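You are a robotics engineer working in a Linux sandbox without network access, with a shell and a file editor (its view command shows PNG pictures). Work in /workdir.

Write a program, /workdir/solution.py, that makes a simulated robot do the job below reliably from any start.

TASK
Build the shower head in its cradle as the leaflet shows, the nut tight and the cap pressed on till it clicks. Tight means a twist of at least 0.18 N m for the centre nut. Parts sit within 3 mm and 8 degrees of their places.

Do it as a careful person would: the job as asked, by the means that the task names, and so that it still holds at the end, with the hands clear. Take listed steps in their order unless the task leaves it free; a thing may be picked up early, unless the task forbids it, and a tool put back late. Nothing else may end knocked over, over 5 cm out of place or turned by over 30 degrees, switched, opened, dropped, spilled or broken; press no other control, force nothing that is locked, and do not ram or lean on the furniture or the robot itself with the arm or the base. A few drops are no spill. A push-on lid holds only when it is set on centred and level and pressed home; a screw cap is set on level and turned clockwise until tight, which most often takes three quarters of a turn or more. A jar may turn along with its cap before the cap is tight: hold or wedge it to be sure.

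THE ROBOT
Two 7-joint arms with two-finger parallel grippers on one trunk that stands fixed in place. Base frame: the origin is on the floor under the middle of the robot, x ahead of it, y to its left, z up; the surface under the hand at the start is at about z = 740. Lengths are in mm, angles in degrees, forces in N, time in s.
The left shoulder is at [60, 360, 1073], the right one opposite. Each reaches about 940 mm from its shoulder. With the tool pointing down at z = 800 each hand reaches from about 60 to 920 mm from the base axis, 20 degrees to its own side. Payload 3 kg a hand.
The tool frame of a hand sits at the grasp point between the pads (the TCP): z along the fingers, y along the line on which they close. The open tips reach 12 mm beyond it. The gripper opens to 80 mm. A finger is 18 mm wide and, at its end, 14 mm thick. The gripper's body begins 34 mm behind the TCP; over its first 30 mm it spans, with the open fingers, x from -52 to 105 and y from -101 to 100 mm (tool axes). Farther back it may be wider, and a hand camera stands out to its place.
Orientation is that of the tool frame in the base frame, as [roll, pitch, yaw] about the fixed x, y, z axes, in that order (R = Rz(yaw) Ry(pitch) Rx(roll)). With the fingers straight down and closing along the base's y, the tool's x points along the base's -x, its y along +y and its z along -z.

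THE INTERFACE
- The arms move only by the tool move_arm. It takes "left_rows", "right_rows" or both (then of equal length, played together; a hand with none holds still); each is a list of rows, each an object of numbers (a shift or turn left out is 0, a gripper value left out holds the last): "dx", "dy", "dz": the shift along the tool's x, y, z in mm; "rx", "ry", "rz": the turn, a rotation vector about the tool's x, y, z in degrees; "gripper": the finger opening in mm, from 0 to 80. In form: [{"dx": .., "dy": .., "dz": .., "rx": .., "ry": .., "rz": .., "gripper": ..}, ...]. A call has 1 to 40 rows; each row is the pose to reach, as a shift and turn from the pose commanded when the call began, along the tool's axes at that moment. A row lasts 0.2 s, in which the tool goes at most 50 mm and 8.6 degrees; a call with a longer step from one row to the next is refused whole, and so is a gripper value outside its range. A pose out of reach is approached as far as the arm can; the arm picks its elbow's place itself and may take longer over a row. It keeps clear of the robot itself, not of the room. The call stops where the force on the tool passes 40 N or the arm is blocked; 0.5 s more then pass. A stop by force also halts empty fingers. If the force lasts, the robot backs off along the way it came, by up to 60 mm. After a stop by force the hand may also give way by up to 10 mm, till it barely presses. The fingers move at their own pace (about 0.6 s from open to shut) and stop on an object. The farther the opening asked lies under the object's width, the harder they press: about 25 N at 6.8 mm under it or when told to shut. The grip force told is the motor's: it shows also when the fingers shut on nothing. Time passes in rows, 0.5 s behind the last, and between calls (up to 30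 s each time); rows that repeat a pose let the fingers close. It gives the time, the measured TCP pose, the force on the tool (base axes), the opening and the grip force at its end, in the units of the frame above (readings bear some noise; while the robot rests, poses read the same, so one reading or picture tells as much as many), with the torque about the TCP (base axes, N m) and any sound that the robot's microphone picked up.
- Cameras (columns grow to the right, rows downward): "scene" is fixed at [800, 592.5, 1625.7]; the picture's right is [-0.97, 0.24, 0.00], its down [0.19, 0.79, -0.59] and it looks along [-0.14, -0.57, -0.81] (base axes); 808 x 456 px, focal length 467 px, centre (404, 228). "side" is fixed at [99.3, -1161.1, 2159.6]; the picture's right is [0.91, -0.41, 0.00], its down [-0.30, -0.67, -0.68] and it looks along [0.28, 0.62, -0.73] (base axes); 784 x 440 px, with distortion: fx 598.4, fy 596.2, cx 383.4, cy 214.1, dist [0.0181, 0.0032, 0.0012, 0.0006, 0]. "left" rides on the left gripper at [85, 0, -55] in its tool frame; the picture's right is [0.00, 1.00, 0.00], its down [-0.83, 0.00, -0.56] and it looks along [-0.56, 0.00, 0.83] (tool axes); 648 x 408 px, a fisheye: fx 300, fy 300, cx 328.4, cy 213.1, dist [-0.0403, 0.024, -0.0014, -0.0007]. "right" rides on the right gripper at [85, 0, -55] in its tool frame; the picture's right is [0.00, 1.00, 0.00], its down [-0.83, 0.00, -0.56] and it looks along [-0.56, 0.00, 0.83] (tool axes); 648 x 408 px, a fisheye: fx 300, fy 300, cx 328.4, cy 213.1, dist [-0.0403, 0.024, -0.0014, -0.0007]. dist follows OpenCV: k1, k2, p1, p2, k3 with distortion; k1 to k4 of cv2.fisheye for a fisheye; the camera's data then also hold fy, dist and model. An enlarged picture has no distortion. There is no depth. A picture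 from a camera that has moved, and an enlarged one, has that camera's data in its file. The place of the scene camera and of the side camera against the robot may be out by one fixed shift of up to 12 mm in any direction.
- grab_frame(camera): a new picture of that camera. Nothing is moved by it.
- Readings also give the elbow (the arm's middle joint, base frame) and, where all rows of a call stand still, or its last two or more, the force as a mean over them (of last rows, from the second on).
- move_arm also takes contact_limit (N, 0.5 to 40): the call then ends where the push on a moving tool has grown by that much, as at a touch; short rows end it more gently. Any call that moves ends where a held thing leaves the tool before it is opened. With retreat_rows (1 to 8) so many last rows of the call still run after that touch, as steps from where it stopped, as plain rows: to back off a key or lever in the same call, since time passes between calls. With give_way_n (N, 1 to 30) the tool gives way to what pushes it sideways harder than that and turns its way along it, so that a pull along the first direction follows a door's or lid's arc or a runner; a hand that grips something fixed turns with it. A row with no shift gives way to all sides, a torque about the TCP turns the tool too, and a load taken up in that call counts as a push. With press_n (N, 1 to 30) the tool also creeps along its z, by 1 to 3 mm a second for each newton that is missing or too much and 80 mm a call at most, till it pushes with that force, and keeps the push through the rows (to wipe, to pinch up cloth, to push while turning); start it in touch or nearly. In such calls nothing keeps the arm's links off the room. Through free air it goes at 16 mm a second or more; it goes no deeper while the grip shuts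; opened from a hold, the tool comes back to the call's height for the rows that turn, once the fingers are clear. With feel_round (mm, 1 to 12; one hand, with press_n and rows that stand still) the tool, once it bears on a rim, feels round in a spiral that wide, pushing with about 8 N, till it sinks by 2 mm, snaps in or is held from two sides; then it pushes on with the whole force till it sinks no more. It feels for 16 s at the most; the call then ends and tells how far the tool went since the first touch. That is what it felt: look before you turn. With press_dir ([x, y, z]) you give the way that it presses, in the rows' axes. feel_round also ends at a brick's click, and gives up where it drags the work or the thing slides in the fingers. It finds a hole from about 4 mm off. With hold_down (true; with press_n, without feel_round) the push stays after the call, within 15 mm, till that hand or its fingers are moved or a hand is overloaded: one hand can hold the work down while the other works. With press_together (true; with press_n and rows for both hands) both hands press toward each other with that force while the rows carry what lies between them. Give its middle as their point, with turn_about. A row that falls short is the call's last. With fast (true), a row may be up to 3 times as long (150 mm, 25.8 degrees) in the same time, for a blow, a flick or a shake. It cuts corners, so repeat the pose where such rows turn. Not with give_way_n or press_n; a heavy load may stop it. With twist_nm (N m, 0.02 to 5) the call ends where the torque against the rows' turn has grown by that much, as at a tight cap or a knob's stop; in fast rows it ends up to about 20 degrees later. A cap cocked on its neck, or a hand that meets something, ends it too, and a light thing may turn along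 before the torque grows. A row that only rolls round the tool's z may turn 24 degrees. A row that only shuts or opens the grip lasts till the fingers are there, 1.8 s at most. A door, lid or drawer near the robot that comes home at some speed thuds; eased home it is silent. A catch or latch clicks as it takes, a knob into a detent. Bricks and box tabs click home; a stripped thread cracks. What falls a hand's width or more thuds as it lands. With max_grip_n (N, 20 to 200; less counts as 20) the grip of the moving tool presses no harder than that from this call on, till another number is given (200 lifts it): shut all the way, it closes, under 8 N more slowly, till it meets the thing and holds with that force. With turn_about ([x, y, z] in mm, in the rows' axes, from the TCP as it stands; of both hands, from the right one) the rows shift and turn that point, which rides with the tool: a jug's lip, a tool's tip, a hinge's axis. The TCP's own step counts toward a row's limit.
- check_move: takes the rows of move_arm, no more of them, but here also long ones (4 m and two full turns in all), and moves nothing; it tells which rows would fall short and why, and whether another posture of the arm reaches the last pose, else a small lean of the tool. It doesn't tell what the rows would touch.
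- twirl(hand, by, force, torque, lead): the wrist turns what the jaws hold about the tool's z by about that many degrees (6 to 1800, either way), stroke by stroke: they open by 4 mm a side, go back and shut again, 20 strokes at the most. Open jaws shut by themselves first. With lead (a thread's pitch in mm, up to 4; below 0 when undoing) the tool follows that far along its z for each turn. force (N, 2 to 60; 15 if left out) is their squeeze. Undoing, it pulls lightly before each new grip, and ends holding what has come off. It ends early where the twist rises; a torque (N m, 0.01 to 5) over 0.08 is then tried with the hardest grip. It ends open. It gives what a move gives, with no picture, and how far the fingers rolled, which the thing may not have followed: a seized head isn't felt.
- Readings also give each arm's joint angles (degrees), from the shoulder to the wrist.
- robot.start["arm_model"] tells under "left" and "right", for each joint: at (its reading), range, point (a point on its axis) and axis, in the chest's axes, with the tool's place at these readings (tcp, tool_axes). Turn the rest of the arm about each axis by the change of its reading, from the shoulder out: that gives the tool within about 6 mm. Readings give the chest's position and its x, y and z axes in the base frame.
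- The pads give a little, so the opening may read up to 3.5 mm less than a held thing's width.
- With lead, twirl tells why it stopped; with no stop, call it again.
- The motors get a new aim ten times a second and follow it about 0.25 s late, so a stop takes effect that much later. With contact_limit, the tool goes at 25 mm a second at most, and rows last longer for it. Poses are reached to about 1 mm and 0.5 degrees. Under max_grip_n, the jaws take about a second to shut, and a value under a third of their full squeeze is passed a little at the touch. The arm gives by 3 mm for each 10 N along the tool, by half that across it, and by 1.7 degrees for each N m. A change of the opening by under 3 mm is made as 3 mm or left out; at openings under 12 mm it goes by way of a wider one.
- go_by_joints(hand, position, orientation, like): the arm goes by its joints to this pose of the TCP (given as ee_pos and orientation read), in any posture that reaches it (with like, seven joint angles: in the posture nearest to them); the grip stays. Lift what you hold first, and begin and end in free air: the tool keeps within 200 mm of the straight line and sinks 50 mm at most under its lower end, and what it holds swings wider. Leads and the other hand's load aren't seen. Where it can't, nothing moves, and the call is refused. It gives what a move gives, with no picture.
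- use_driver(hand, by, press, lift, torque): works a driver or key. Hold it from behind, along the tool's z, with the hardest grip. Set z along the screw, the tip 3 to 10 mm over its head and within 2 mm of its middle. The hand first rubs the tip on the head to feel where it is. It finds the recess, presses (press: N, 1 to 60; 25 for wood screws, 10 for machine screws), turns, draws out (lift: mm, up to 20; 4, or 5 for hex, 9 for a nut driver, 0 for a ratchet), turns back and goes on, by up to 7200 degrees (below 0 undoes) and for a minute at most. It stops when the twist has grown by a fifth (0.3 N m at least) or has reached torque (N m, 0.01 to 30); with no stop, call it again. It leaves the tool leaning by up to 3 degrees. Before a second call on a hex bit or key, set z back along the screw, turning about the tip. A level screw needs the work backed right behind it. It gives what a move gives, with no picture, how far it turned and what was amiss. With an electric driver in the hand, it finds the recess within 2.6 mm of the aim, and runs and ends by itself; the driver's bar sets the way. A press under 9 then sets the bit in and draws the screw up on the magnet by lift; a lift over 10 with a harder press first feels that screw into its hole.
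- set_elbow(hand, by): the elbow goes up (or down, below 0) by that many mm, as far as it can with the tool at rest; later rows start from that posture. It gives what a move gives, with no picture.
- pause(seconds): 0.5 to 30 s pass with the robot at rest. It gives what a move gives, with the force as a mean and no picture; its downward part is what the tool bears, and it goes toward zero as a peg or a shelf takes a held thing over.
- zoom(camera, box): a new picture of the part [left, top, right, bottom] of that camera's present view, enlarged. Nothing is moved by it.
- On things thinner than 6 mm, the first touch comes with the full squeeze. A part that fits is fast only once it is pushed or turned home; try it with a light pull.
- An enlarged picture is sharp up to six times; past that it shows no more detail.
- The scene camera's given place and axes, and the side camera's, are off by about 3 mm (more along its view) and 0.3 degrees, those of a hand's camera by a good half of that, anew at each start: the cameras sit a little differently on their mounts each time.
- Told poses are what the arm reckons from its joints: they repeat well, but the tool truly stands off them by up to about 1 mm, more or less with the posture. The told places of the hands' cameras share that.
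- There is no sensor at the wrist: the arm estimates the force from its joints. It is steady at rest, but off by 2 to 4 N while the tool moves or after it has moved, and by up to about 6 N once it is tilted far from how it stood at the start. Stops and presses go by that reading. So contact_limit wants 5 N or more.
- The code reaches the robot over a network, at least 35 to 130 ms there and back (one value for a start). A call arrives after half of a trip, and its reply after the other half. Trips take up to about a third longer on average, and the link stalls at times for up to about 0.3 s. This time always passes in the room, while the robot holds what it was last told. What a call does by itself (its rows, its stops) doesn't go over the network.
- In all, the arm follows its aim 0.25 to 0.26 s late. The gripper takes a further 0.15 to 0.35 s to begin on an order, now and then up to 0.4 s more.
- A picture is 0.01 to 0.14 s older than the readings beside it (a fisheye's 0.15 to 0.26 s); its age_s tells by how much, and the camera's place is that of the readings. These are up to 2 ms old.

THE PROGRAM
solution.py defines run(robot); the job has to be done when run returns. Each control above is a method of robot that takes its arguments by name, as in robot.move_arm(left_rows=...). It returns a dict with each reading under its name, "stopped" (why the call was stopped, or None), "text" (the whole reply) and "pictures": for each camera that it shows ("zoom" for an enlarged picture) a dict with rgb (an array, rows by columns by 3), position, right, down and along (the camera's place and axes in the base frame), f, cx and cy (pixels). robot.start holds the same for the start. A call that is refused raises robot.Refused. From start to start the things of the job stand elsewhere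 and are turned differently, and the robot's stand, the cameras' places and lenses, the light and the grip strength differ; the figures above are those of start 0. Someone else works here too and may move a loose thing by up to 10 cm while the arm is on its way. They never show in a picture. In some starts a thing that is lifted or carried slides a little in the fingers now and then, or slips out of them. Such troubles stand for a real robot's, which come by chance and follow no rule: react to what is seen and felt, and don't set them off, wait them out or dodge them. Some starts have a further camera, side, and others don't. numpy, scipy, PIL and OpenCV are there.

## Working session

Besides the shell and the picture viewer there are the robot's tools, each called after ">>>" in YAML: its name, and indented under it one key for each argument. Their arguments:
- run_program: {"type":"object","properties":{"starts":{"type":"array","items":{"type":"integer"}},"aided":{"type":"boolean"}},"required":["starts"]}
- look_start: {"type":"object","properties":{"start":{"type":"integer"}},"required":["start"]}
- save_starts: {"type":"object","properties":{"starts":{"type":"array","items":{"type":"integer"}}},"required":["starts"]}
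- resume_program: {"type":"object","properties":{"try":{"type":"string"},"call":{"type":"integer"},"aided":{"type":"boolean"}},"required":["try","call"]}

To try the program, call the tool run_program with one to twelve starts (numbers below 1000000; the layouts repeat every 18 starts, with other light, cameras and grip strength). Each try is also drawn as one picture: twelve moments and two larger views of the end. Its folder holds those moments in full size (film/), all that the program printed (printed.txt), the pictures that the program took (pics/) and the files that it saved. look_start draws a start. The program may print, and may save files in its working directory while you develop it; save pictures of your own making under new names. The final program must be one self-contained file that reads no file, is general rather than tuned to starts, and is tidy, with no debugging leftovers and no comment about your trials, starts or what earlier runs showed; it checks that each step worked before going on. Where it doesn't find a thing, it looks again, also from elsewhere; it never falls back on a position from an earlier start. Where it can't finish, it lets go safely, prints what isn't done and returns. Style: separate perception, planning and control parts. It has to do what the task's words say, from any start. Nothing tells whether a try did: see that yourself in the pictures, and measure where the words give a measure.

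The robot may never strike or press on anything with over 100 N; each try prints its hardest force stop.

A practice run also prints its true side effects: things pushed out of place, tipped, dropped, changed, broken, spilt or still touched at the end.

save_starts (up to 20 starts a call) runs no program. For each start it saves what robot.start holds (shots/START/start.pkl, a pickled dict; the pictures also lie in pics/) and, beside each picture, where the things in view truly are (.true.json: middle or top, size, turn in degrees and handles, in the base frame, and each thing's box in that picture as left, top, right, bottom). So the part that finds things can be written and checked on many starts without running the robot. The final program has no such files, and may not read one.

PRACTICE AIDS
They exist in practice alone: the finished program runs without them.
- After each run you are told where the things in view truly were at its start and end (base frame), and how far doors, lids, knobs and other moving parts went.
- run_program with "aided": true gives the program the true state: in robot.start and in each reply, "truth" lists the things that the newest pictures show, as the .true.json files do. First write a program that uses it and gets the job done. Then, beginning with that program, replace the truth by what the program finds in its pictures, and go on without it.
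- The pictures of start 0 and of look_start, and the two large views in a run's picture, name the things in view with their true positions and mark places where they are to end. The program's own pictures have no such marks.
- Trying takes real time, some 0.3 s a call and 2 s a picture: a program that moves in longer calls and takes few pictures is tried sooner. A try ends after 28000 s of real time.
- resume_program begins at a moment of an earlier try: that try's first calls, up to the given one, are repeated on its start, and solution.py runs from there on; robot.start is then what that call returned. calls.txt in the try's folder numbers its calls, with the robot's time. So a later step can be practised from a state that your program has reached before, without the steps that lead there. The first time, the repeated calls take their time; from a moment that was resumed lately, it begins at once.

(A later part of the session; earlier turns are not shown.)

```bash
cd /workdir; cat dev/src/55_grasp.py
```

```text
def box_points(x, y, z, spacing):
    """Points on the faces of a box."""
    axes = [np.linspace(low, high, math.ceil((high - low) / spacing) + 1) for low, high in (x, y, z)]
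    points = np.stack(np.meshgrid(*axes, indexing="ij"), axis=-1)
    on_face = np.ones(points.shape[:3], bool)
    on_face[1:-1, 1:-1, 1:-1] = False
    return points[on_face]


HAND_BODY = np.vstack([
    box_points((-24, 24), (-102, 102), (-75, -34), 7),      # palm
    box_points((-32, 32), (-102, 102), (-125, -75), 12),
    box_points((-52, -24), (-18, 18), (-82, -42), 7),       # cable box
    box_points((74, 116), (-17, 17), (-86, -46), 7),        # camera
    box_points((30, 74), (-6, 6), (-96, -70), 7),           # camera strut
    box_points((-55, 55), (-80, 80), (-250, -110), 20)])    # wrist


def finger_points(closed, opened):
    """Points of one finger on its way between two openings."""
    return np.vstack([box_points((-9, 9), (closed / 2, opened / 2 + 14), (-8, 12), 2.5),
                      box_points((-10, 10), (closed / 2 + 6, opened / 2 + 21), (-17, -8), 4),
                      box_points((-11, 11), (closed / 2 + 12, opened / 2 + 28), (-34, -17), 4)])


def hand_points(closed, opened):
    finger = finger_points(closed, opened)
    return np.vstack([HAND_BODY, finger, finger * [1, -1, 1]])


def underside(thing):
    """Points on the underside of a part."""
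    model = thing.model
    return apply(thing.pose, [radius * direction(angle) for angle in range(0, 360, 4)
                              for radius in np.linspace(model.bore, model.radius, 2 if model.by_wall else 4)])


class Terrain:
    """Heights of all that stands on the table, on a millimetre grid."""
    MARGINS = (2, 3, 5, 8, 12)

    def __init__(self, table, fixtures, things):
        self.table = table
        fine = np.kron(fixtures, np.ones((TopView.CELL, TopView.CELL)))
        self.heights = np.where(fine > 0, table + fine, 0).astype(np.float32)
        self._widened = {}
        crown = [POST_TOP * UP, *(HOUSING.radius * direction(angle) + RIM * UP for angle in range(0, 360, 20))]
        self._crowns = [apply(thing.pose, crown) for thing in things if thing.model is HOUSING]
        for thing in things:
            low = np.clip(np.floor(thing.middle[:2] - thing.model.radius - AREA_CORNER) - 2, 0, AREA_SIZE)
            high = np.clip(low + 2 * thing.model.radius + 6, 0, AREA_SIZE)
            window = tuple(slice(int(first), int(last)) for first, last in zip(low, high))
            places = np.moveaxis(np.mgrid[window], 0, -1) + AREA_CORNER
            self.heights[window] = np.maximum(self.heights[window], thing.top(places))

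    def admits(self, arm, tools):
        """Which tool poses the arm reaches with its forearm clear of the table and the housing."""
        forearm = arm.forearm(tools)
        gaps = forearm[..., 2] - self.table - 5
        for crown in self._crowns:
            gaps = np.minimum(gaps, np.linalg.norm(forearm[..., None, :] - crown, axis=-1).min(axis=-1))
        return arm.reaches(tools) & (gaps.min(axis=0) > arm.FOREARM_RADIUS + 20)

    def overlap(self, points, margin):
        """How far each set of points (the last axes) has to rise to be over all within the margin."""
        if margin not in self._widened:
            disc = cv2.getStructuringElement(cv2.MORPH_ELLIPSE, (2 * margin + 1,) * 2)
            self._widened[margin] = np.maximum(cv2.dilate(self.heights, disc), self.table)
        cells = np.clip(np.round(points[..., :2]).astype(int) - AREA_CORNER, 0, AREA_SIZE - 1)
        return np.max(self._widened[margin][cells[..., 0], cells[..., 1]] - points[..., 2], axis=-1)

    def clearance(self, points):
        """The widest margin by which each set of points clears everything."""
        clear = np.zeros(points.shape[:-2])
        for margin in self.MARGINS:
            clear[self.overlap(points, margin) < -0.8] = margin
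        return clear


class World:
    """What is known of the housing, of the parts in it and of the table round it."""

    def __init__(self, housing):
        self.housing = housing
        self.table = housing.pose[2, 3]
        self.fitted, self.loose = [], []
        self.missed = []        # things that a close look didn't find where they seemed to be
        self.tried = []         # grasps that were made, well or not
        self.fixtures = self.room = np.zeros(TopView.SHAPE)
        self.table_tint = None

    def update(self, top_view):
        wanted = [step.model for step in STEPS[len(self.fitted):]]
        self.loose = top_view.find_parts(wanted, self.housing, self.missed)
        for thing in self.loose:
            thing.pose = raised(thing.pose, max(0, self.table - underside(thing)[:, 2].min()))
        self.fixtures = top_view.fixtures([self.housing, *self.loose])
        self.room, self.table_tint = top_view.room(), top_view.tint

    def things(self, without=()):
        return [thing for thing in (self.housing, *self.fitted, *self.loose) if thing not in without]

    def terrain(self, without=()):
        return Terrain(self.table, self.fixtures, self.things(without))

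    def lasting_terrain(self):
        """What will be in the way to the end: the fixtures and the closed housing."""
        return Terrain(self.table, self.fixtures, [self.housing, Thing(FACE, raised(self.housing.pose, RIM))])

    def part(self, model):
        return next((thing for thing in self.fitted if thing.model is model), None)

    def nearest(self, place, reach):
        """The loose things that come within reach of a pose, the nearest first."""
        gaps = {thing: apart(thing.pose, place) - thing.model.radius for thing in self.loose}
        return sorted((thing for thing in gaps if gaps[thing] < reach), key=gaps.get)

    def add_fitted(self, part, step):
        """Takes a part as fitted; where it has little play, its seat tells more than its picture."""
        seat = self.seat(step)
        if part.model.sixfold:
            part.pose = upright([*part.pose[:2, 3], seat[2, 3]], yaw_of(part.pose))
        elif not step.proud:
            part.pose = seat
        self.fitted.append(part)

    def move_housing(self, place):
        shift = np.append(place[:2] - self.housing.pose[:2, 3], 0)
        for thing in (self.housing, *self.fitted):
            thing.pose = shifted(thing.pose, shift)

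    def seat(self, step):
        """The pose in which a step's part is to end; the leaflet's top is the base's x."""
        carrier = self.part(CARRIER)
        yaw = wrap(yaw_of(carrier.pose), 60) if carrier else 0.0
        place = (self.part(NUT) or self.housing).pose[:3, 3]
        if step.socket is not None or step.model is TURBINE:
            place = carrier.pose[:3, 3]
        if step.socket is not None:
            place = place + POD_CIRCLE * direction(yaw + step.socket)
        return upright([*place[:2], self.table + step.seat], yaw)

    def covering(self, part):
        """The loose things that lie over a part."""
        model = part.model
        places = np.array([part.middle[:2] + radius * direction(angle)[:2] for angle in range(0, 360, 5)
                           for radius in np.linspace(model.bore + 0.5, model.radius - 0.5, 8)])
        own = part.top(places)
        return [other for other in self.loose
                if other is not part and (other.model.large or other.pose[2, 3] > self.table + 3)
                and np.any((other.top(places) > own) & np.isfinite(own) & (other.middle[2] > part.middle[2] - 3))]


@dataclass
class Grasp:
    part: Thing
    arm: Arm
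    local: np.ndarray   # the tool's pose in the part's frame
    width: float        # of what lies between the fingers
    opening: float
    clearance: float
    cost: float
    plan: object = None  # what is then done with the part

    @property
    def tool(self):
        return self.part.pose @ self.local

    def is_like(self, other):
        change = inverse(self.tool) @ other.tool
        return self.arm is other.arm and np.linalg.norm(change[:3, 3]) < 25 and np.trace(change[:3, :3]) > 2.8


@dataclass
class Release:
    yaw: float          # turn of the part against its seat
    drop: float         # height over the seat at which the fingers let go
    cost: float


@dataclass
class Sweep:
    """A move that takes a part along the table, with a finger or with the held seal."""
    part: Thing
    arm: Arm
    tool: np.ndarray    # the tool's pose at the start
    way: np.ndarray     # its shift from there
    cost: float


@dataclass
class Holding:
    yaw: float          # the way the fingers point
    approach: list
    tool: np.ndarray


def cheapest(plans):
    """The plan that costs least; None if there is no feasible one."""
    return min((plan for plan in plans if plan and plan.cost < np.inf), key=lambda plan: plan.cost, default=None)


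LEANS = (0, 4, -4, 8, -8, 12, -12, 17, -17, 22, -22, -27, -32, -38)
TIPPED_LEANS = range(-45, -205, -5)
RIGHTING_LEAN = -52                 # of the fingers as they set a tipped part down
SLACK, LEAST_SLACK = 10.0, 6.0      # how much wider than a part the fingers open


def grip_pose(model, yaw, lean, side=1):
    """The tool's pose, in the part's frame, with the pads on the gripped wall."""
    radius, tips = model.grip
    cos, sin = math.cos(math.radians(lean)), abs(math.sin(math.radians(lean)))
    tips = max(tips - (9 * cos - 4 * sin) * sin / cos, model.grip_low)
    pads = np.array([0, side * radius * model.by_wall, tips + 4 * cos + 9 * sin])
    rotation = pointing(0, lean)
    return upright((0, 0, 0), yaw) @ pose(pads - 8 * rotation[:, 2], rotation)


def plan_release(arm, load, seat, terrain, most_drop, margin=0, yaws=None):
    """How to turn a held part on its seat so that the fingers have room; None if they haven't."""
    if yaws is None:
        yaws = range(0, 360, 60 if load.model.sixfold else 2 if load.model is TURBINE else 5)
    options = [(yaw, turned(seat, yaw) @ inverse(load.pose)) for yaw in yaws]
    options = [(yaw, tool) for yaw, tool in options if terrain.admits(arm, tool) and arm.reaches(raised(tool, 60))]
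    if not options:
        return None
    width = load.model.width
    points = apply_each([tool for _, tool in options], hand_points(width, width + SLACK))
    drops = np.array([np.maximum(terrain.overlap(points, margin + more) + 0.6, 0) for more in (0, 1, 3)])
    costs = 0.3 * drops[0] + 0.15 * np.minimum(drops[1:], drops[0] + 10).sum(axis=0)
    roll = Arm.STROKE if load.model is NUT else 0
    return cheapest(Release(yaw, drop, cost + 0.01 * abs(arm.roll(tool) - roll))
                    for (yaw, tool), drop, cost in zip(options, drops[0], costs) if drop <= most_drop)


@functools.cache
def grip_poses(model, lean):
    if lean in TIPPED_LEANS:
        rotation = pointing(0, lean)
        return np.array([upright((0, 0, 0), yaw) @ pose(model.height / 2 * UP - 7 * rotation[:, 2], rotation)
                         for yaw in range(0, 360, 6)])
    return np.array([grip_pose(model, yaw, lean, side) for yaw in range(0, 360, 6)
                     for side in ((1, -1) if model.by_wall else (1,))])


def grasp_options(arms, part, terrain, leans=LEANS):
    """All grasps of a part that the arms reach without touching anything else, the upright ones first."""
    model = part.model
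    width, offsets = model.width, [(0, 0, 0)]
    if part.tipped:
        width, leans, offsets = 2 * model.radius, TIPPED_LEANS, [(0, 0, 0), (0, 0, -3), (0, 0, -6)]
    elif part.is_astray(terrain.table):
        offsets += [(7, 0, 0), (-7, 0, 0)]      # off the middle, away from the housing's wall
    for lean, arm, offset in itertools.product(leans, arms, offsets):
        poses = grip_poses(model, lean) @ pose(offset)
        poses = poses[terrain.admits(arm, part.pose @ poses) & ((part.pose @ poses)[:, 2, 2] < -0.68)]
        tools = part.pose @ poses
        costs = (0.5 * abs(lean) + 0.015 * np.abs(arm.roll(tools)) + 0.01 * arm.stretch(tools)
                 - 0.02 * arm.side * tools[:, 1, 3] + 60 * np.maximum(np.abs(tools[:, 2, 1]) - 0.1, 0))
        for slack in (SLACK, LEAST_SLACK):
            clearances = terrain.clearance(apply_each(tools, hand_points(width, width + slack)))
            for local, cost, clearance in zip(poses, costs, clearances):
                if clearance:
                    yield Grasp(part, arm, local, width, width + slack, clearance,
                                cost + 30 / clearance + SLACK - slack + math.hypot(*offset))


def plan_grasp(arms, part, world, purpose=None):
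    """The best grasp of a part; one that was tried there before comes late.

    `purpose` plans, for an arm and its load, what is then done with the part, or gives None.
    """
    options = list(grasp_options(arms, part, world.terrain(without=[part])))
    tried = [grasp for grasp in world.tried if apart(grasp.part.pose, part.pose) < 15]
    for grasp in options:
        grasp.cost += 10 * sum(map(grasp.is_like, tried))
    options.sort(key=lambda grasp: grasp.cost)
    if purpose is None:
        return options[0] if options else None
    best, least, plans = None, np.inf, {}
    for grasp in options:
        if grasp.cost >= least:
            break
        load = Thing(part.model, inverse(grasp.local))
        spin = round(yaw_of(grasp.local)) % 60 if part.model.sixfold else 0
        key = (grasp.arm, spin, *np.round(load.pose[:3, 2:], 2).ravel())
        if key not in plans:
            plans[key] = purpose(grasp.arm, load)
        grasp.plan = plans[key]
        if grasp.plan and grasp.cost + grasp.plan.cost < least:
            best, least = grasp, grasp.cost + grasp.plan.cost
    return best


def fitting(step, world):
    """The purpose of putting a part into its place."""
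    terrain = world.terrain()

    def purpose(arm, load):
        if step.model is NUT and abs(load.pose[2, 2]) < 0.999:      # the wrist has to turn it
            return None
        return plan_release(arm, load, world.seat(step), terrain, step.drop, margin=1)
    return purpose


def any_grasp(arms, part, terrain):
    return next(grasp_options(arms, part, terrain), None)


def easy_grasp(arms, part, terrain):
    """A fairly upright grasp with room to spare, even if the part lies a little farther off than it seems."""
    farther = Thing(part.model, shifted(part.pose, (3, 0, 0)))
    options = grasp_options(arms, farther, terrain, [lean for lean in LEANS if abs(lean) < 25])
    return next((grasp for grasp in options if grasp.clearance >= 5), None)


def rake_poses(model, grip):
    """Tool poses with the seal round a part that is to be drawn along x, the roomy ones first.

    The seal is slanted: low behind the part, high on the side where it is gripped.
    """
    poses = []
    shapes = [(8, 0), (14, 0), (20, 0), (20, 15), (14, 25), (8, 20), (8, 35), (6, 48)]
    for gap, (slant, aside), side in itertools.product((10, 5.5), shapes, (1, -1)):
        if aside or side > 0:
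            offset = (SEAL.bore * math.cos(math.radians(slant)) - model.radius - gap) * direction(side * aside)
            rise = 1.2 + SEAL.radius * math.sin(math.radians(slant))
            slanted = pose(offset + rise * UP, turn((0, -slant, 0)))
            poses += [turned(slanted, spin - heading(grip[:3, 3])) for spin in (0, 30, -30, 60, -60, 90, -90)]
    return np.array(poses) @ grip


@functools.cache
def push_poses(model):
    """Tool poses with one open finger behind a part that is to be pushed along x, the upright ones first."""
    poses = []
    tilts = sorted(itertools.product((0, 10, -10, 20, -20, 32, -32), (0, 15, -15, 28, -28, 38, -38)),
                   key=lambda tilt: math.hypot(*tilt))
    for (lean, slant), yaw, side in itertools.product(tilts, (0, 90, 180, 270), (1, -1)):
        pitch, roll = (slant, lean) if yaw % 180 else (lean, slant)
        rotation = turn((0, pitch, 0)) @ turn((roll, 0, 0)) @ pointing(yaw)
        if side * rotation[2, 1] < 0.01:
            finger = finger_points(80, 80) * [1, side, 1] @ rotation.T
            tip = rotation @ (0, side * 47, 12)
            for height in (2, 6.5)[:1 + (model.height > 11)]:
                rise = height - finger[:, 2].min()
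                lead = finger[finger[:, 2] + rise < model.height + 2, 0].max()
                poses.append(pose((-lead - model.radius - 5, -tip[1], rise), rotation))
    return np.array(poses)


class Sweeper:
    """Plans how to take a part along the table to where the fingers get at it."""
    IDLE = 8            # the way before the part is met
    AWKWARD, STUCK = 100, 300      # costs of ending where it is hard, or still not possible, to grasp

    def __init__(self, arms, part, world, ignored=()):
        self.arms, self.part = arms, part
        self.terrain, self.lasting = world.terrain(without=[part, *ignored]), world.lasting_terrain()
        self.end_costs = {}

    def _end_cost(self, angle, length):
        """How hard the part is to grasp once it has been moved so."""
        end = Thing(self.part.model, shifted(self.part.pose, length * direction(angle)))
        crowding = 60 / max(self.terrain.clearance(underside(end) + UP), 1)
        for find, extra in ((easy_grasp, 0), (any_grasp, self.AWKWARD)):
            if grasp := find(self.arms, end, self.lasting):
                return grasp.cost + extra + crowding - 0.05 * length
        return self.STUCK - length

    def _best(self, arm, starts, points, margin):
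        """The cheapest sweep, in any direction, along which these points of the hand touch nothing else."""
        part, terrain, sweeps = self.part, self.terrain, []
        for angle in range(0, 360, 15):
            tools = upright(part.pose[:3, 3], angle) @ starts
            for length in range(0, 140, 8):
                way, moved = length * direction(angle), max(length - self.IDLE, 0)
                tools = tools[terrain.admits(arm, shifted(tools, way))]
                tools = tools[np.concatenate([terrain.overlap(apply_each(batch, points), margin) < -0.8
                                              for batch in batches(shifted(tools, way), points)])]
                if not len(tools) or terrain.overlap(underside(part) + moved * direction(angle) + UP, 2) > 0:
                    break
                if length > 20 and (length < 64 or length % 16 == 0):
                    if (angle, moved) not in self.end_costs:
                        self.end_costs[angle, moved] = self._end_cost(angle, moved)
                    cost = self.end_costs[angle, moved] + 0.4 * (180 - tilt_of(tools[0]))
                    sweeps.append(Sweep(part, arm, tools[0], way, cost))
        return cheapest(sweeps)

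    def rake(self, arm, load):
        """The purpose of drawing the part with the held seal to where it is easy to grasp."""
        points = np.vstack([hand_points(SEAL.width, SEAL.width), underside(load)])
        sweep = self._best(arm, rake_poses(self.part.model, inverse(load.pose)), points, 4)
        return sweep if sweep and sweep.cost < self.AWKWARD - 10 else None

    def push(self):
        return cheapest(self._best(arm, push_poses(self.part.model), hand_points(80, 80), 3) for arm in self.arms)


def plan_push(arms, parts, world):
    """A push with a finger for one of these parts, if it lies where no grasp gets at it."""
    lasting = world.lasting_terrain()
    return cheapest(Sweeper(arms, part, world).push() for part in parts
                    if not (part.model.large or world.covering(part) or any_grasp(arms, part, lasting)))


def plan_gathering(arms, world):
    """The next move toward having all small parts where the fingers get at them, if there is one.

    It is a grasp of the seal with the purpose of raking, or a grasp of a thing in the way with no purpose.
    """
    seal = next((thing for thing in world.loose if thing.model is SEAL), None)
    lasting = world.lasting_terrain()
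    stuck = [part for part in world.loose if seal and not part.model.large and not easy_grasp(arms, part, lasting)]
    for part in stuck:
        purpose = Sweeper(arms, part, world, [seal]).rake
        grasp = plan_grasp(arms, seal, world, purpose)
        if grasp:
            return (plan_clearing(arms, [seal], world), None) if world.covering(seal) else (grasp, purpose)
    for part in stuck:
        grasp = plan_grasp(arms, seal, world, Sweeper(arms, part, world, world.loose).rake)
        if grasp:
            middle = shifted(grasp.plan.tool @ inverse(grasp.local), grasp.plan.way / 2)
            grasp = first_grasp(arms, [thing for thing in world.nearest(middle, 130) if thing is not seal], world)
            if grasp:
                return grasp, None
    return None, None


def first_grasp(arms, things, world):
    """A grasp of the first of these things that lies free."""
    grasps = (plan_grasp(arms, thing, world) for thing in things if not world.covering(thing))
    return next(filter(None, grasps), None)


def plan_clearing(arms, parts, world, moved=()):
    """A grasp of the thing that has to be put aside before one of these parts can be fitted.

    With no part in sight, that is a large one which may hide it and isn't yet among the `moved`.
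    """
    suspects = [thing for part in parts for thing in world.covering(part) or [part, *world.nearest(part.pose, 110)]]
    if not parts:
        suspects = sorted((thing for thing in world.loose if thing.model.large and thing.model not in moved),
                          key=lambda thing: (thing.model is SEAL, -thing.middle[2]))
    return first_grasp(arms, suspects, world)


def footing(load):
    """The frame of a held part that is to stand on the table.

    A part that was gripped while tipped is turned as far as the hand can, and then falls onto its base or its side.
    """
    if tilt_of(load.pose) > 180 + RIGHTING_LEAN:
        return load.pose
    rotation = pointing(0, RIGHTING_LEAN).T
    return pose(load.middle + rotation[:, 2] * np.min((load.surface() - load.middle) @ rotation[:, 2]), rotation)


def plan_parking(arm, load, here, world):
    """A bare spot of the table to put a held part on, as its pose there."""
    room, foot = world.room.copy(), Thing(load.model, footing(load))
    for thing in world.things():
        distance = np.linalg.norm(TopView.PLACES - thing.middle[:2], axis=-1)
        room = np.minimum(room, distance - thing.model.radius - 50 * (thing.model is HOUSING))
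    easy = arm.shoulder[:2] + [480, 0]
    costs = (0.3 * np.linalg.norm(TopView.PLACES - here[:2], axis=-1) + np.linalg.norm(TopView.PLACES - easy, axis=-1)
             - 8 * np.minimum(room - load.model.radius, 50))
    costs[room < load.model.radius + 12] = np.inf
    terrain = world.terrain()
    for _ in range(12):
        if not np.isfinite(costs.min()):
            break
        place = TopView.PLACES[np.unravel_index(costs.argmin(), costs.shape)]
        seat = pose([*place, world.table])
        release = plan_release(arm, foot, seat, terrain, 3)
        if release:
            return raised(turned(seat, release.yaw), release.drop) @ inverse(foot.pose) @ load.pose
        costs[np.linalg.norm(TopView.PLACES - place, axis=-1) < 40] = np.inf
    return None


def plan_route(arm, start, goal, terrain, points, headroom):
    """Waypoints that take these points of the hand over everything: up first, down last."""
    line = np.array([start, *arm.line(start, goal, 20, 8)])
    line[1:-1] = arm.drawn_in(line)[1:-1]
    places = apply_each(line, points)
    rise = np.maximum(terrain.overlap(places, 14) + 12, terrain.table + headroom - places[..., 2].min(axis=1))
    heights = np.maximum(ndimage.maximum_filter1d(line[:, 2, 3] + rise, 5), line[:, 2, 3])
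    line[:, 2, 3] = np.minimum(np.maximum.accumulate(heights), np.maximum.accumulate(heights[::-1])[::-1])
    return [line[0], line[0], *line[1:], line[-1], goal]


def plan_holding(arm, world):
    """How shut fingers get from the side to just over the face's rim; None if they don't."""
    terrain = world.terrain(without=[world.housing, *world.fitted])
    for yaw in -arm.side * np.array([70, 60, 80, 50, 90]):
        rotation, back = pointing(yaw, 58), -direction(yaw)
        rim = world.housing.pose[:3, 3] + (RIM + 15) * UP + 70 * back
        tool = pose(rim - rotation @ [9, 0, 12], rotation)
        if arm.reaches(tool) and terrain.overlap(apply(tool, HAND_BODY), 12) < -9:
            return Holding(yaw, [shifted(tool, 100 * back + 115 * UP), shifted(tool, 40 * back + 8 * UP)], tool)
    return None
```

```bash
cd /workdir; cat dev/src/60_control.py dev/src/50_plan.py dev/src/35_calib.py
```

```text
# ------------------------------------------------------------------- control

class Trouble(Exception):
    """Something went otherwise than planned."""


class DeadEnd(Trouble):
    """A trouble that another attempt won't mend."""


class Hand:
    """One arm with its gripper and camera."""
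    ROW_SHIFT, ROW_TURN, MAX_ROWS = 40.0, 8.0, 36
    TOUCH, GRIP = 7.0, 30.0

    def __init__(self, robot, name):
        self.robot, self.name = robot, name
        self.offset = np.zeros(3)   # makes the readings of both arms agree
        self.load = None            # the held part, with its pose in the tool's frame
        self.clicked = False        # whether something has snapped in since the last grip
        self.least_push = np.inf    # the upward force from which it counts as bearing down
        self.read(robot.start)
        self.lens = robot.start["pictures"][name]
        self.mount = inverse(self.pose) @ camera_frame(self.lens)
        shoulder = np.add(robot.start["chest position"], robot.start["arm_model"][name]["point"][0])
        self.arm = Arm(shoulder)

    def read(self, reply):
        self.reply = reply
        self.clicked |= bool(re.search(r"heard:.*(snap|click)", reply.get("text", "")))
        self.opening = float(reply[f"{self.name}_gripper_width"])
        self.squeeze = float(reply[f"{self.name}_grasp_force"])
        self.force = np.array(reply[f"{self.name}_wrist_force"], float)

    @property
    def pose(self):
        angles = self.reply[f"{self.name}_orientation"]
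        return pose(self.reply[f"{self.name}_ee_pos"] + self.offset,
                    Rotation.from_euler("xyz", angles, degrees=True).as_matrix())

    @property
    def held(self):
        return Thing(self.load.model, self.pose @ self.load.pose)

    # pictures

    def viewpoint(self, point, yaw, lean, distance):
        """The tool pose from which the camera looks straight at a point."""
        rotation = pointing(yaw, lean)
        return pose(point - rotation @ apply(self.mount, distance * UP), rotation)

    def look(self):
        picture = self.robot.grab_frame(camera=self.name)["pictures"][self.name]
        return View(picture, self.pose @ self.mount)

    def zoom(self, point, radius):
        """A picture of what lies within `radius` of a point, enlarged as far as that allows."""
        whole = View(self.lens, self.pose @ self.mount)
        distance = np.linalg.norm(point - whole.eye)
        if radius > 0.6 * distance:
            return self.look()
        ray = (point - whole.eye) / distance
        across = np.cross(whole.frame[:3, 1], ray)
        sides = np.array([across, np.cross(ray, across)])
        sides *= radius / np.linalg.norm(sides, axis=1, keepdims=True)
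        pixels = whole.project(point + np.vstack([sides, -sides]))
        middle = np.clip((pixels.min(axis=0) + pixels.max(axis=0)) / 2, 30, whole.size - 30)
        half = np.maximum(np.ptp(pixels, axis=0) / 2, 40)
        box = np.concatenate([np.maximum(middle - half, 0), np.minimum(middle + half, whole.size)])
        reply = self.robot.zoom(camera=self.name, box=[int(round(edge)) for edge in box])
        return View(reply["pictures"]["zoom"], whole.frame)

    def look_round(self, point, radius, distance, terrain):
        """Pictures of what lies within `radius` of a point, from as many of three sides as the hand gets to."""
        views = []
        for roll in (100, 10, -80):
            yaw = self.arm.neutral_yaw(point) + self.arm.side * roll
            for tool in (self.viewpoint(point, yaw, lean, distance) for lean in (-10, 10, -30)):
                if terrain.admits(self.arm, tool) and terrain.overlap(apply(tool, hand_points(80, 80)), 12) < -15:
                    self.travel(tool, terrain, 80)
                    views.append(self.zoom(point, radius))
                    break
        return views

    def locate(self, thing, spreads, others=(), axes=np.eye(3), view=None):
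        """Fits a thing in a picture of this hand, minding what hides it."""
        if view is None:
            middle = apply(thing.pose, RIM * UP) if thing.model is HOUSING else thing.middle
            view = self.zoom(middle, 1.1 * thing.model.radius + 3 + 1.5 * max(spreads[-1][:3]))
        near = [other for other in others if other is not thing
                and apart(other.pose, thing.pose) < other.model.radius + thing.model.radius + 110]
        return best_fit(view, thing, spreads, [Gripper(self.pose, self.opening), *near], axes)

    # motion

    def follow(self, poses, opening=None, **options):
        """Plays the poses in one call; gives the reason if it was stopped."""
        rows = []
        for target in poses:
            step = inverse(self.pose) @ target
            values = np.concatenate([step[:3, 3], turn_vector(step[:3, :3])])
            row = dict(zip(("dx", "dy", "dz", "rx", "ry", "rz"), np.round(values, 3).tolist()))
            rows.append(row if opening is None else {**row, "gripper": float(opening)})
        try:
            self.read(self.robot.move_arm(**{f"{self.name}_rows": rows}, **options))
        except self.robot.Refused as refusal:
            raise Trouble(f"a move was refused: {refusal}") from refusal
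        stopped = self.reply["stopped"]
        if self.load and (self.opening < self.load.model.width / 2 or "left the tool" in str(stopped)):
            name, self.load = self.load.model.name, None
            raise Trouble(f"the {name} slipped out of the {self.name} hand")
        return stopped

    def _go(self, targets, step, rest, opening=None, **options):
        """Goes through the targets in as few calls as it can; gives the reason if it was stopped."""
        path = [self.pose]
        for target in targets:
            path += self.arm.line(path[-1], target, step, self.ROW_TURN)
        path = path[1:] + [path[-1]] * rest
        while path:
            path[:1] = self.arm.line(self.pose, path[0], step + 5, self.ROW_TURN + 0.5)    # if it has fallen short
            count = 1
            while (count < min(len(path), self.MAX_ROWS)
                   and np.linalg.norm(turn_vector(self.pose[:3, :3].T @ path[count][:3, :3])) < 160):
                count += 1
            stopped = self.follow(path[:count], opening, **options)
            if stopped:
                return stopped
            miss = inverse(self.pose) @ path[count - 1]
            if "out of reach" in self.reply["text"] and (np.linalg.norm(miss[:3, 3]) > 7
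                                                         or np.linalg.norm(turn_vector(miss[:3, :3])) > 6):
                return "it fell short of its goal"
            path = path[count:]
        return None

    def move(self, *targets, opening=None, step=ROW_SHIFT, rest=1):
        """Goes straight through the targets, which lie in free air."""
        stopped = self._go(targets, step, rest, opening)
        if stopped:
            raise Trouble(f"the {self.name} hand was stopped: {stopped}")

    def feel(self, *targets, step=3.0, force=TOUCH):
        """Goes slowly through the targets until it touches something; tells whether it did."""
        return bool(self._go(targets, step, 1, contact_limit=force))

    def lower(self, goal, gain, step=4.0):
        """Lowers the held part to a pose; tells whether it touched something.

        The joints' play changes with each move, so only the share `gain` of the
        sideways miss is made up for.
        """
        held = self.held.pose
        miss = (held - goal)[:3, 3] * [1, 1, 0]
        skew = turn_vector(held[:3, :3] @ goal[:3, :3].T)
        aim = pose(goal[:3, 3] + (1 - gain) * miss, turn((1 - gain) * skew) @ goal[:3, :3])
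        return self.feel(aim @ inverse(self.load.pose), step=step)

    def travel(self, goal, terrain, opening=None):
        """Goes over whatever is in the way; a held part is carried low and slowly."""
        points = hand_points(0, max(self.opening, opening or 0))
        if self.load:
            points = np.vstack([points, self.load.surface()])
        route = plan_route(self.arm, self.pose, goal, terrain, points, 35 if self.load else 60)
        self.move(*route, opening=opening, step=22 if self.load else self.ROW_SHIFT, rest=2)

    def screw(self, centre, angle, pitch=0.0):
        """Turns clockwise round a vertical axis, sinking as a thread does."""
        angles = np.linspace(0, angle, math.ceil(abs(angle) / 7.5) + 1)[1:]
        self.move(*[upright(centre - pitch * share / 360 * UP, -share) @ pose(-centre) @ self.pose
                    for share in angles])

    def bear_down(self, force):
        """Presses on what lies just below, and keeps pressing."""
        self.least_push = self.force[2] + 0.55 * force
        self.feel(raised(self.pose, -12), step=0.8)
        self.follow([self.pose] * 10, press_n=force, hold_down=True,
                    press_dir=np.round(self.pose[:3, :3].T @ -UP, 3).tolist())

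    @property
    def bears_down(self):
        return self.force[2] > self.least_push

    def shut(self, force=GRIP):
        self.clicked = False
        self.follow([self.pose] * 2, 0, max_grip_n=force)
        self.follow([self.pose])

    def open(self, opening):
        self.load = None
        self.follow([self.pose] * 3, opening)

    def park(self, table):
        goal = pose([400, 400 * self.arm.side, table + 280], pointing(0))
        if np.abs(goal - self.pose).max() > 3:
            above = raised(self.pose, max(0, table + 200 - self.pose[2, 3]))
            self.move(above, above, goal, rest=0)
            self._untwist()

    def _untwist(self):
        """The upper arm winds up little by little, until the shoulder's joint runs out; this unwinds it."""
        joints = self.reply[f"{self.name}_joint angles"]
        if abs(joints[2]) > 35:
            with contextlib.suppress(self.robot.Refused):
                self.read(self.robot.go_by_joints(
                    hand=self.name, position=self.reply[f"{self.name}_ee_pos"],
                    orientation=self.reply[f"{self.name}_orientation"], like=(joints * (np.arange(7) % 2)).tolist()))


# ------------------------------------------------------------------ planning

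class Arm:
    """What an arm reaches, and how its wrist gets from one pose to another.

    Where a method takes `tools`, that is one tool pose or an array of them.
    """
    FOLD, STRETCH = 235.0, 710.0    # usable distances from shoulder to wrist
    HAND, WRIST_OFFSET = 207.0, 88.0
    FOREARM_RADIUS = 62.0
    ROLL_RANGE = 150.0              # usable roll of the last joint to either side of its middle
    STROKE = 128.0                  # the part of it that is used for screwing

    def __init__(self, shoulder):
        self.shoulder = shoulder
        self.side = np.sign(shoulder[1])

    def neutral_yaw(self, points):
        """The tool's yaw with the last joint in the middle of its range."""
        return heading(points - self.shoulder) - 45.0 * self.side

    def yaw(self, tools):
        """The way the camera faces, counted so that the last joint never wraps."""
        return self.neutral_yaw(tools[..., :3, 3]) + self.roll(tools)

    def roll(self, tools):
        """How far the last joint is from the middle of its range."""
        across, along = tools[..., :3, 0], tools[..., :3, 2]
        facing = along * across[..., 2:] / (along[..., 2:] - 1) - across
        return wrap(heading(facing) - self.neutral_yaw(tools[..., :3, 3]))

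    def wrist(self, tools):
        """The middle of the wrist and the axis of its hinge."""
        axis = tools[..., :3, 2]
        end = tools[..., :3, 3] - self.HAND * axis
        hinge = unit(np.cross(axis, end - self.shoulder))
        return end - self.WRIST_OFFSET * np.cross(hinge, axis), hinge

    def stretch(self, tools):
        return np.linalg.norm(self.wrist(tools)[0] - self.shoulder, axis=-1)

    def reaches(self, tools):
        """Whether the arm reaches these poses and can rise from them."""
        spans = self.wrist(tools)[0] - self.shoulder
        return ((np.abs(self.roll(tools)) < self.ROLL_RANGE) & (np.linalg.norm(spans, axis=-1) < self.STRETCH)
                & (np.linalg.norm(spans[..., :2], axis=-1) > self.FOLD))

    def drawn_in(self, tools):
        """These poses, each moved toward the shoulder as far as it lies out of reach."""
        excess = np.maximum(self.stretch(tools) - self.STRETCH + 5, 0)
        inward = unit((self.shoulder - tools[:, :3, 3]) * [1, 1, 0])
        return np.array([shifted(tool, shift) for tool, shift in zip(tools, excess[:, None] * inward)])

    def forearm(self, tools):
        """Points along the middle of the wrist and the forearm, which bulges to the left (first axis)."""
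        wrist, hinge = self.wrist(tools)
        back = unit(self.shoulder - wrist)
        return np.array([wrist + length * back - left * hinge
                         for left, reach in ((0, 300), (35, 150), (70, 120)) for length in range(0, reach, 30)])

    def line(self, start, end, shift, angle):
        """Poses on the straight way, at most `shift` mm and `angle` degrees apart."""
        spin = self.yaw(end) - self.yaw(start)
        swing = turn_vector(turn(-spin * UP) @ end[:3, :3] @ start[:3, :3].T)
        way = end[:3, 3] - start[:3, 3]
        count = max(1, math.ceil(max(np.linalg.norm(way) / shift,
                                     np.linalg.norm(swing + spin * UP) / angle * 1.03)))
        return [pose(start[:3, 3] + share * way,
                     turn(share * spin * UP) @ turn(share * swing) @ start[:3, :3])
                for share in np.arange(1, count + 1) / count]


def calibrate(mount, sightings):
    """Corrects the told camera mount from sightings of the housing.

    A sighting is the tool's pose and the housing's pose in the camera's frame.
    Gives the mount and the housing's pose.
    """
    marks = np.outer([RIM - 10, POST_TOP], UP)

    def corrected(values):
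        return mount @ pose(values[:3], turn(values[3:6]))

    def mismatch(values):
        return np.concatenate([apply(tool @ corrected(values) @ seen, marks) - (values[6:] + marks)
                               for tool, seen in sightings]).ravel()

    def residuals(values):
        return np.concatenate([mismatch(values) / 0.3, values[:3] / 4.0, values[3:6] / 0.2])

    tool, seen = sightings[0]
    values = least_squares(residuals, [*np.zeros(6), *(tool @ mount @ seen)[:3, 3]], loss="soft_l1").x
    return corrected(values), pose(values[6:])
```

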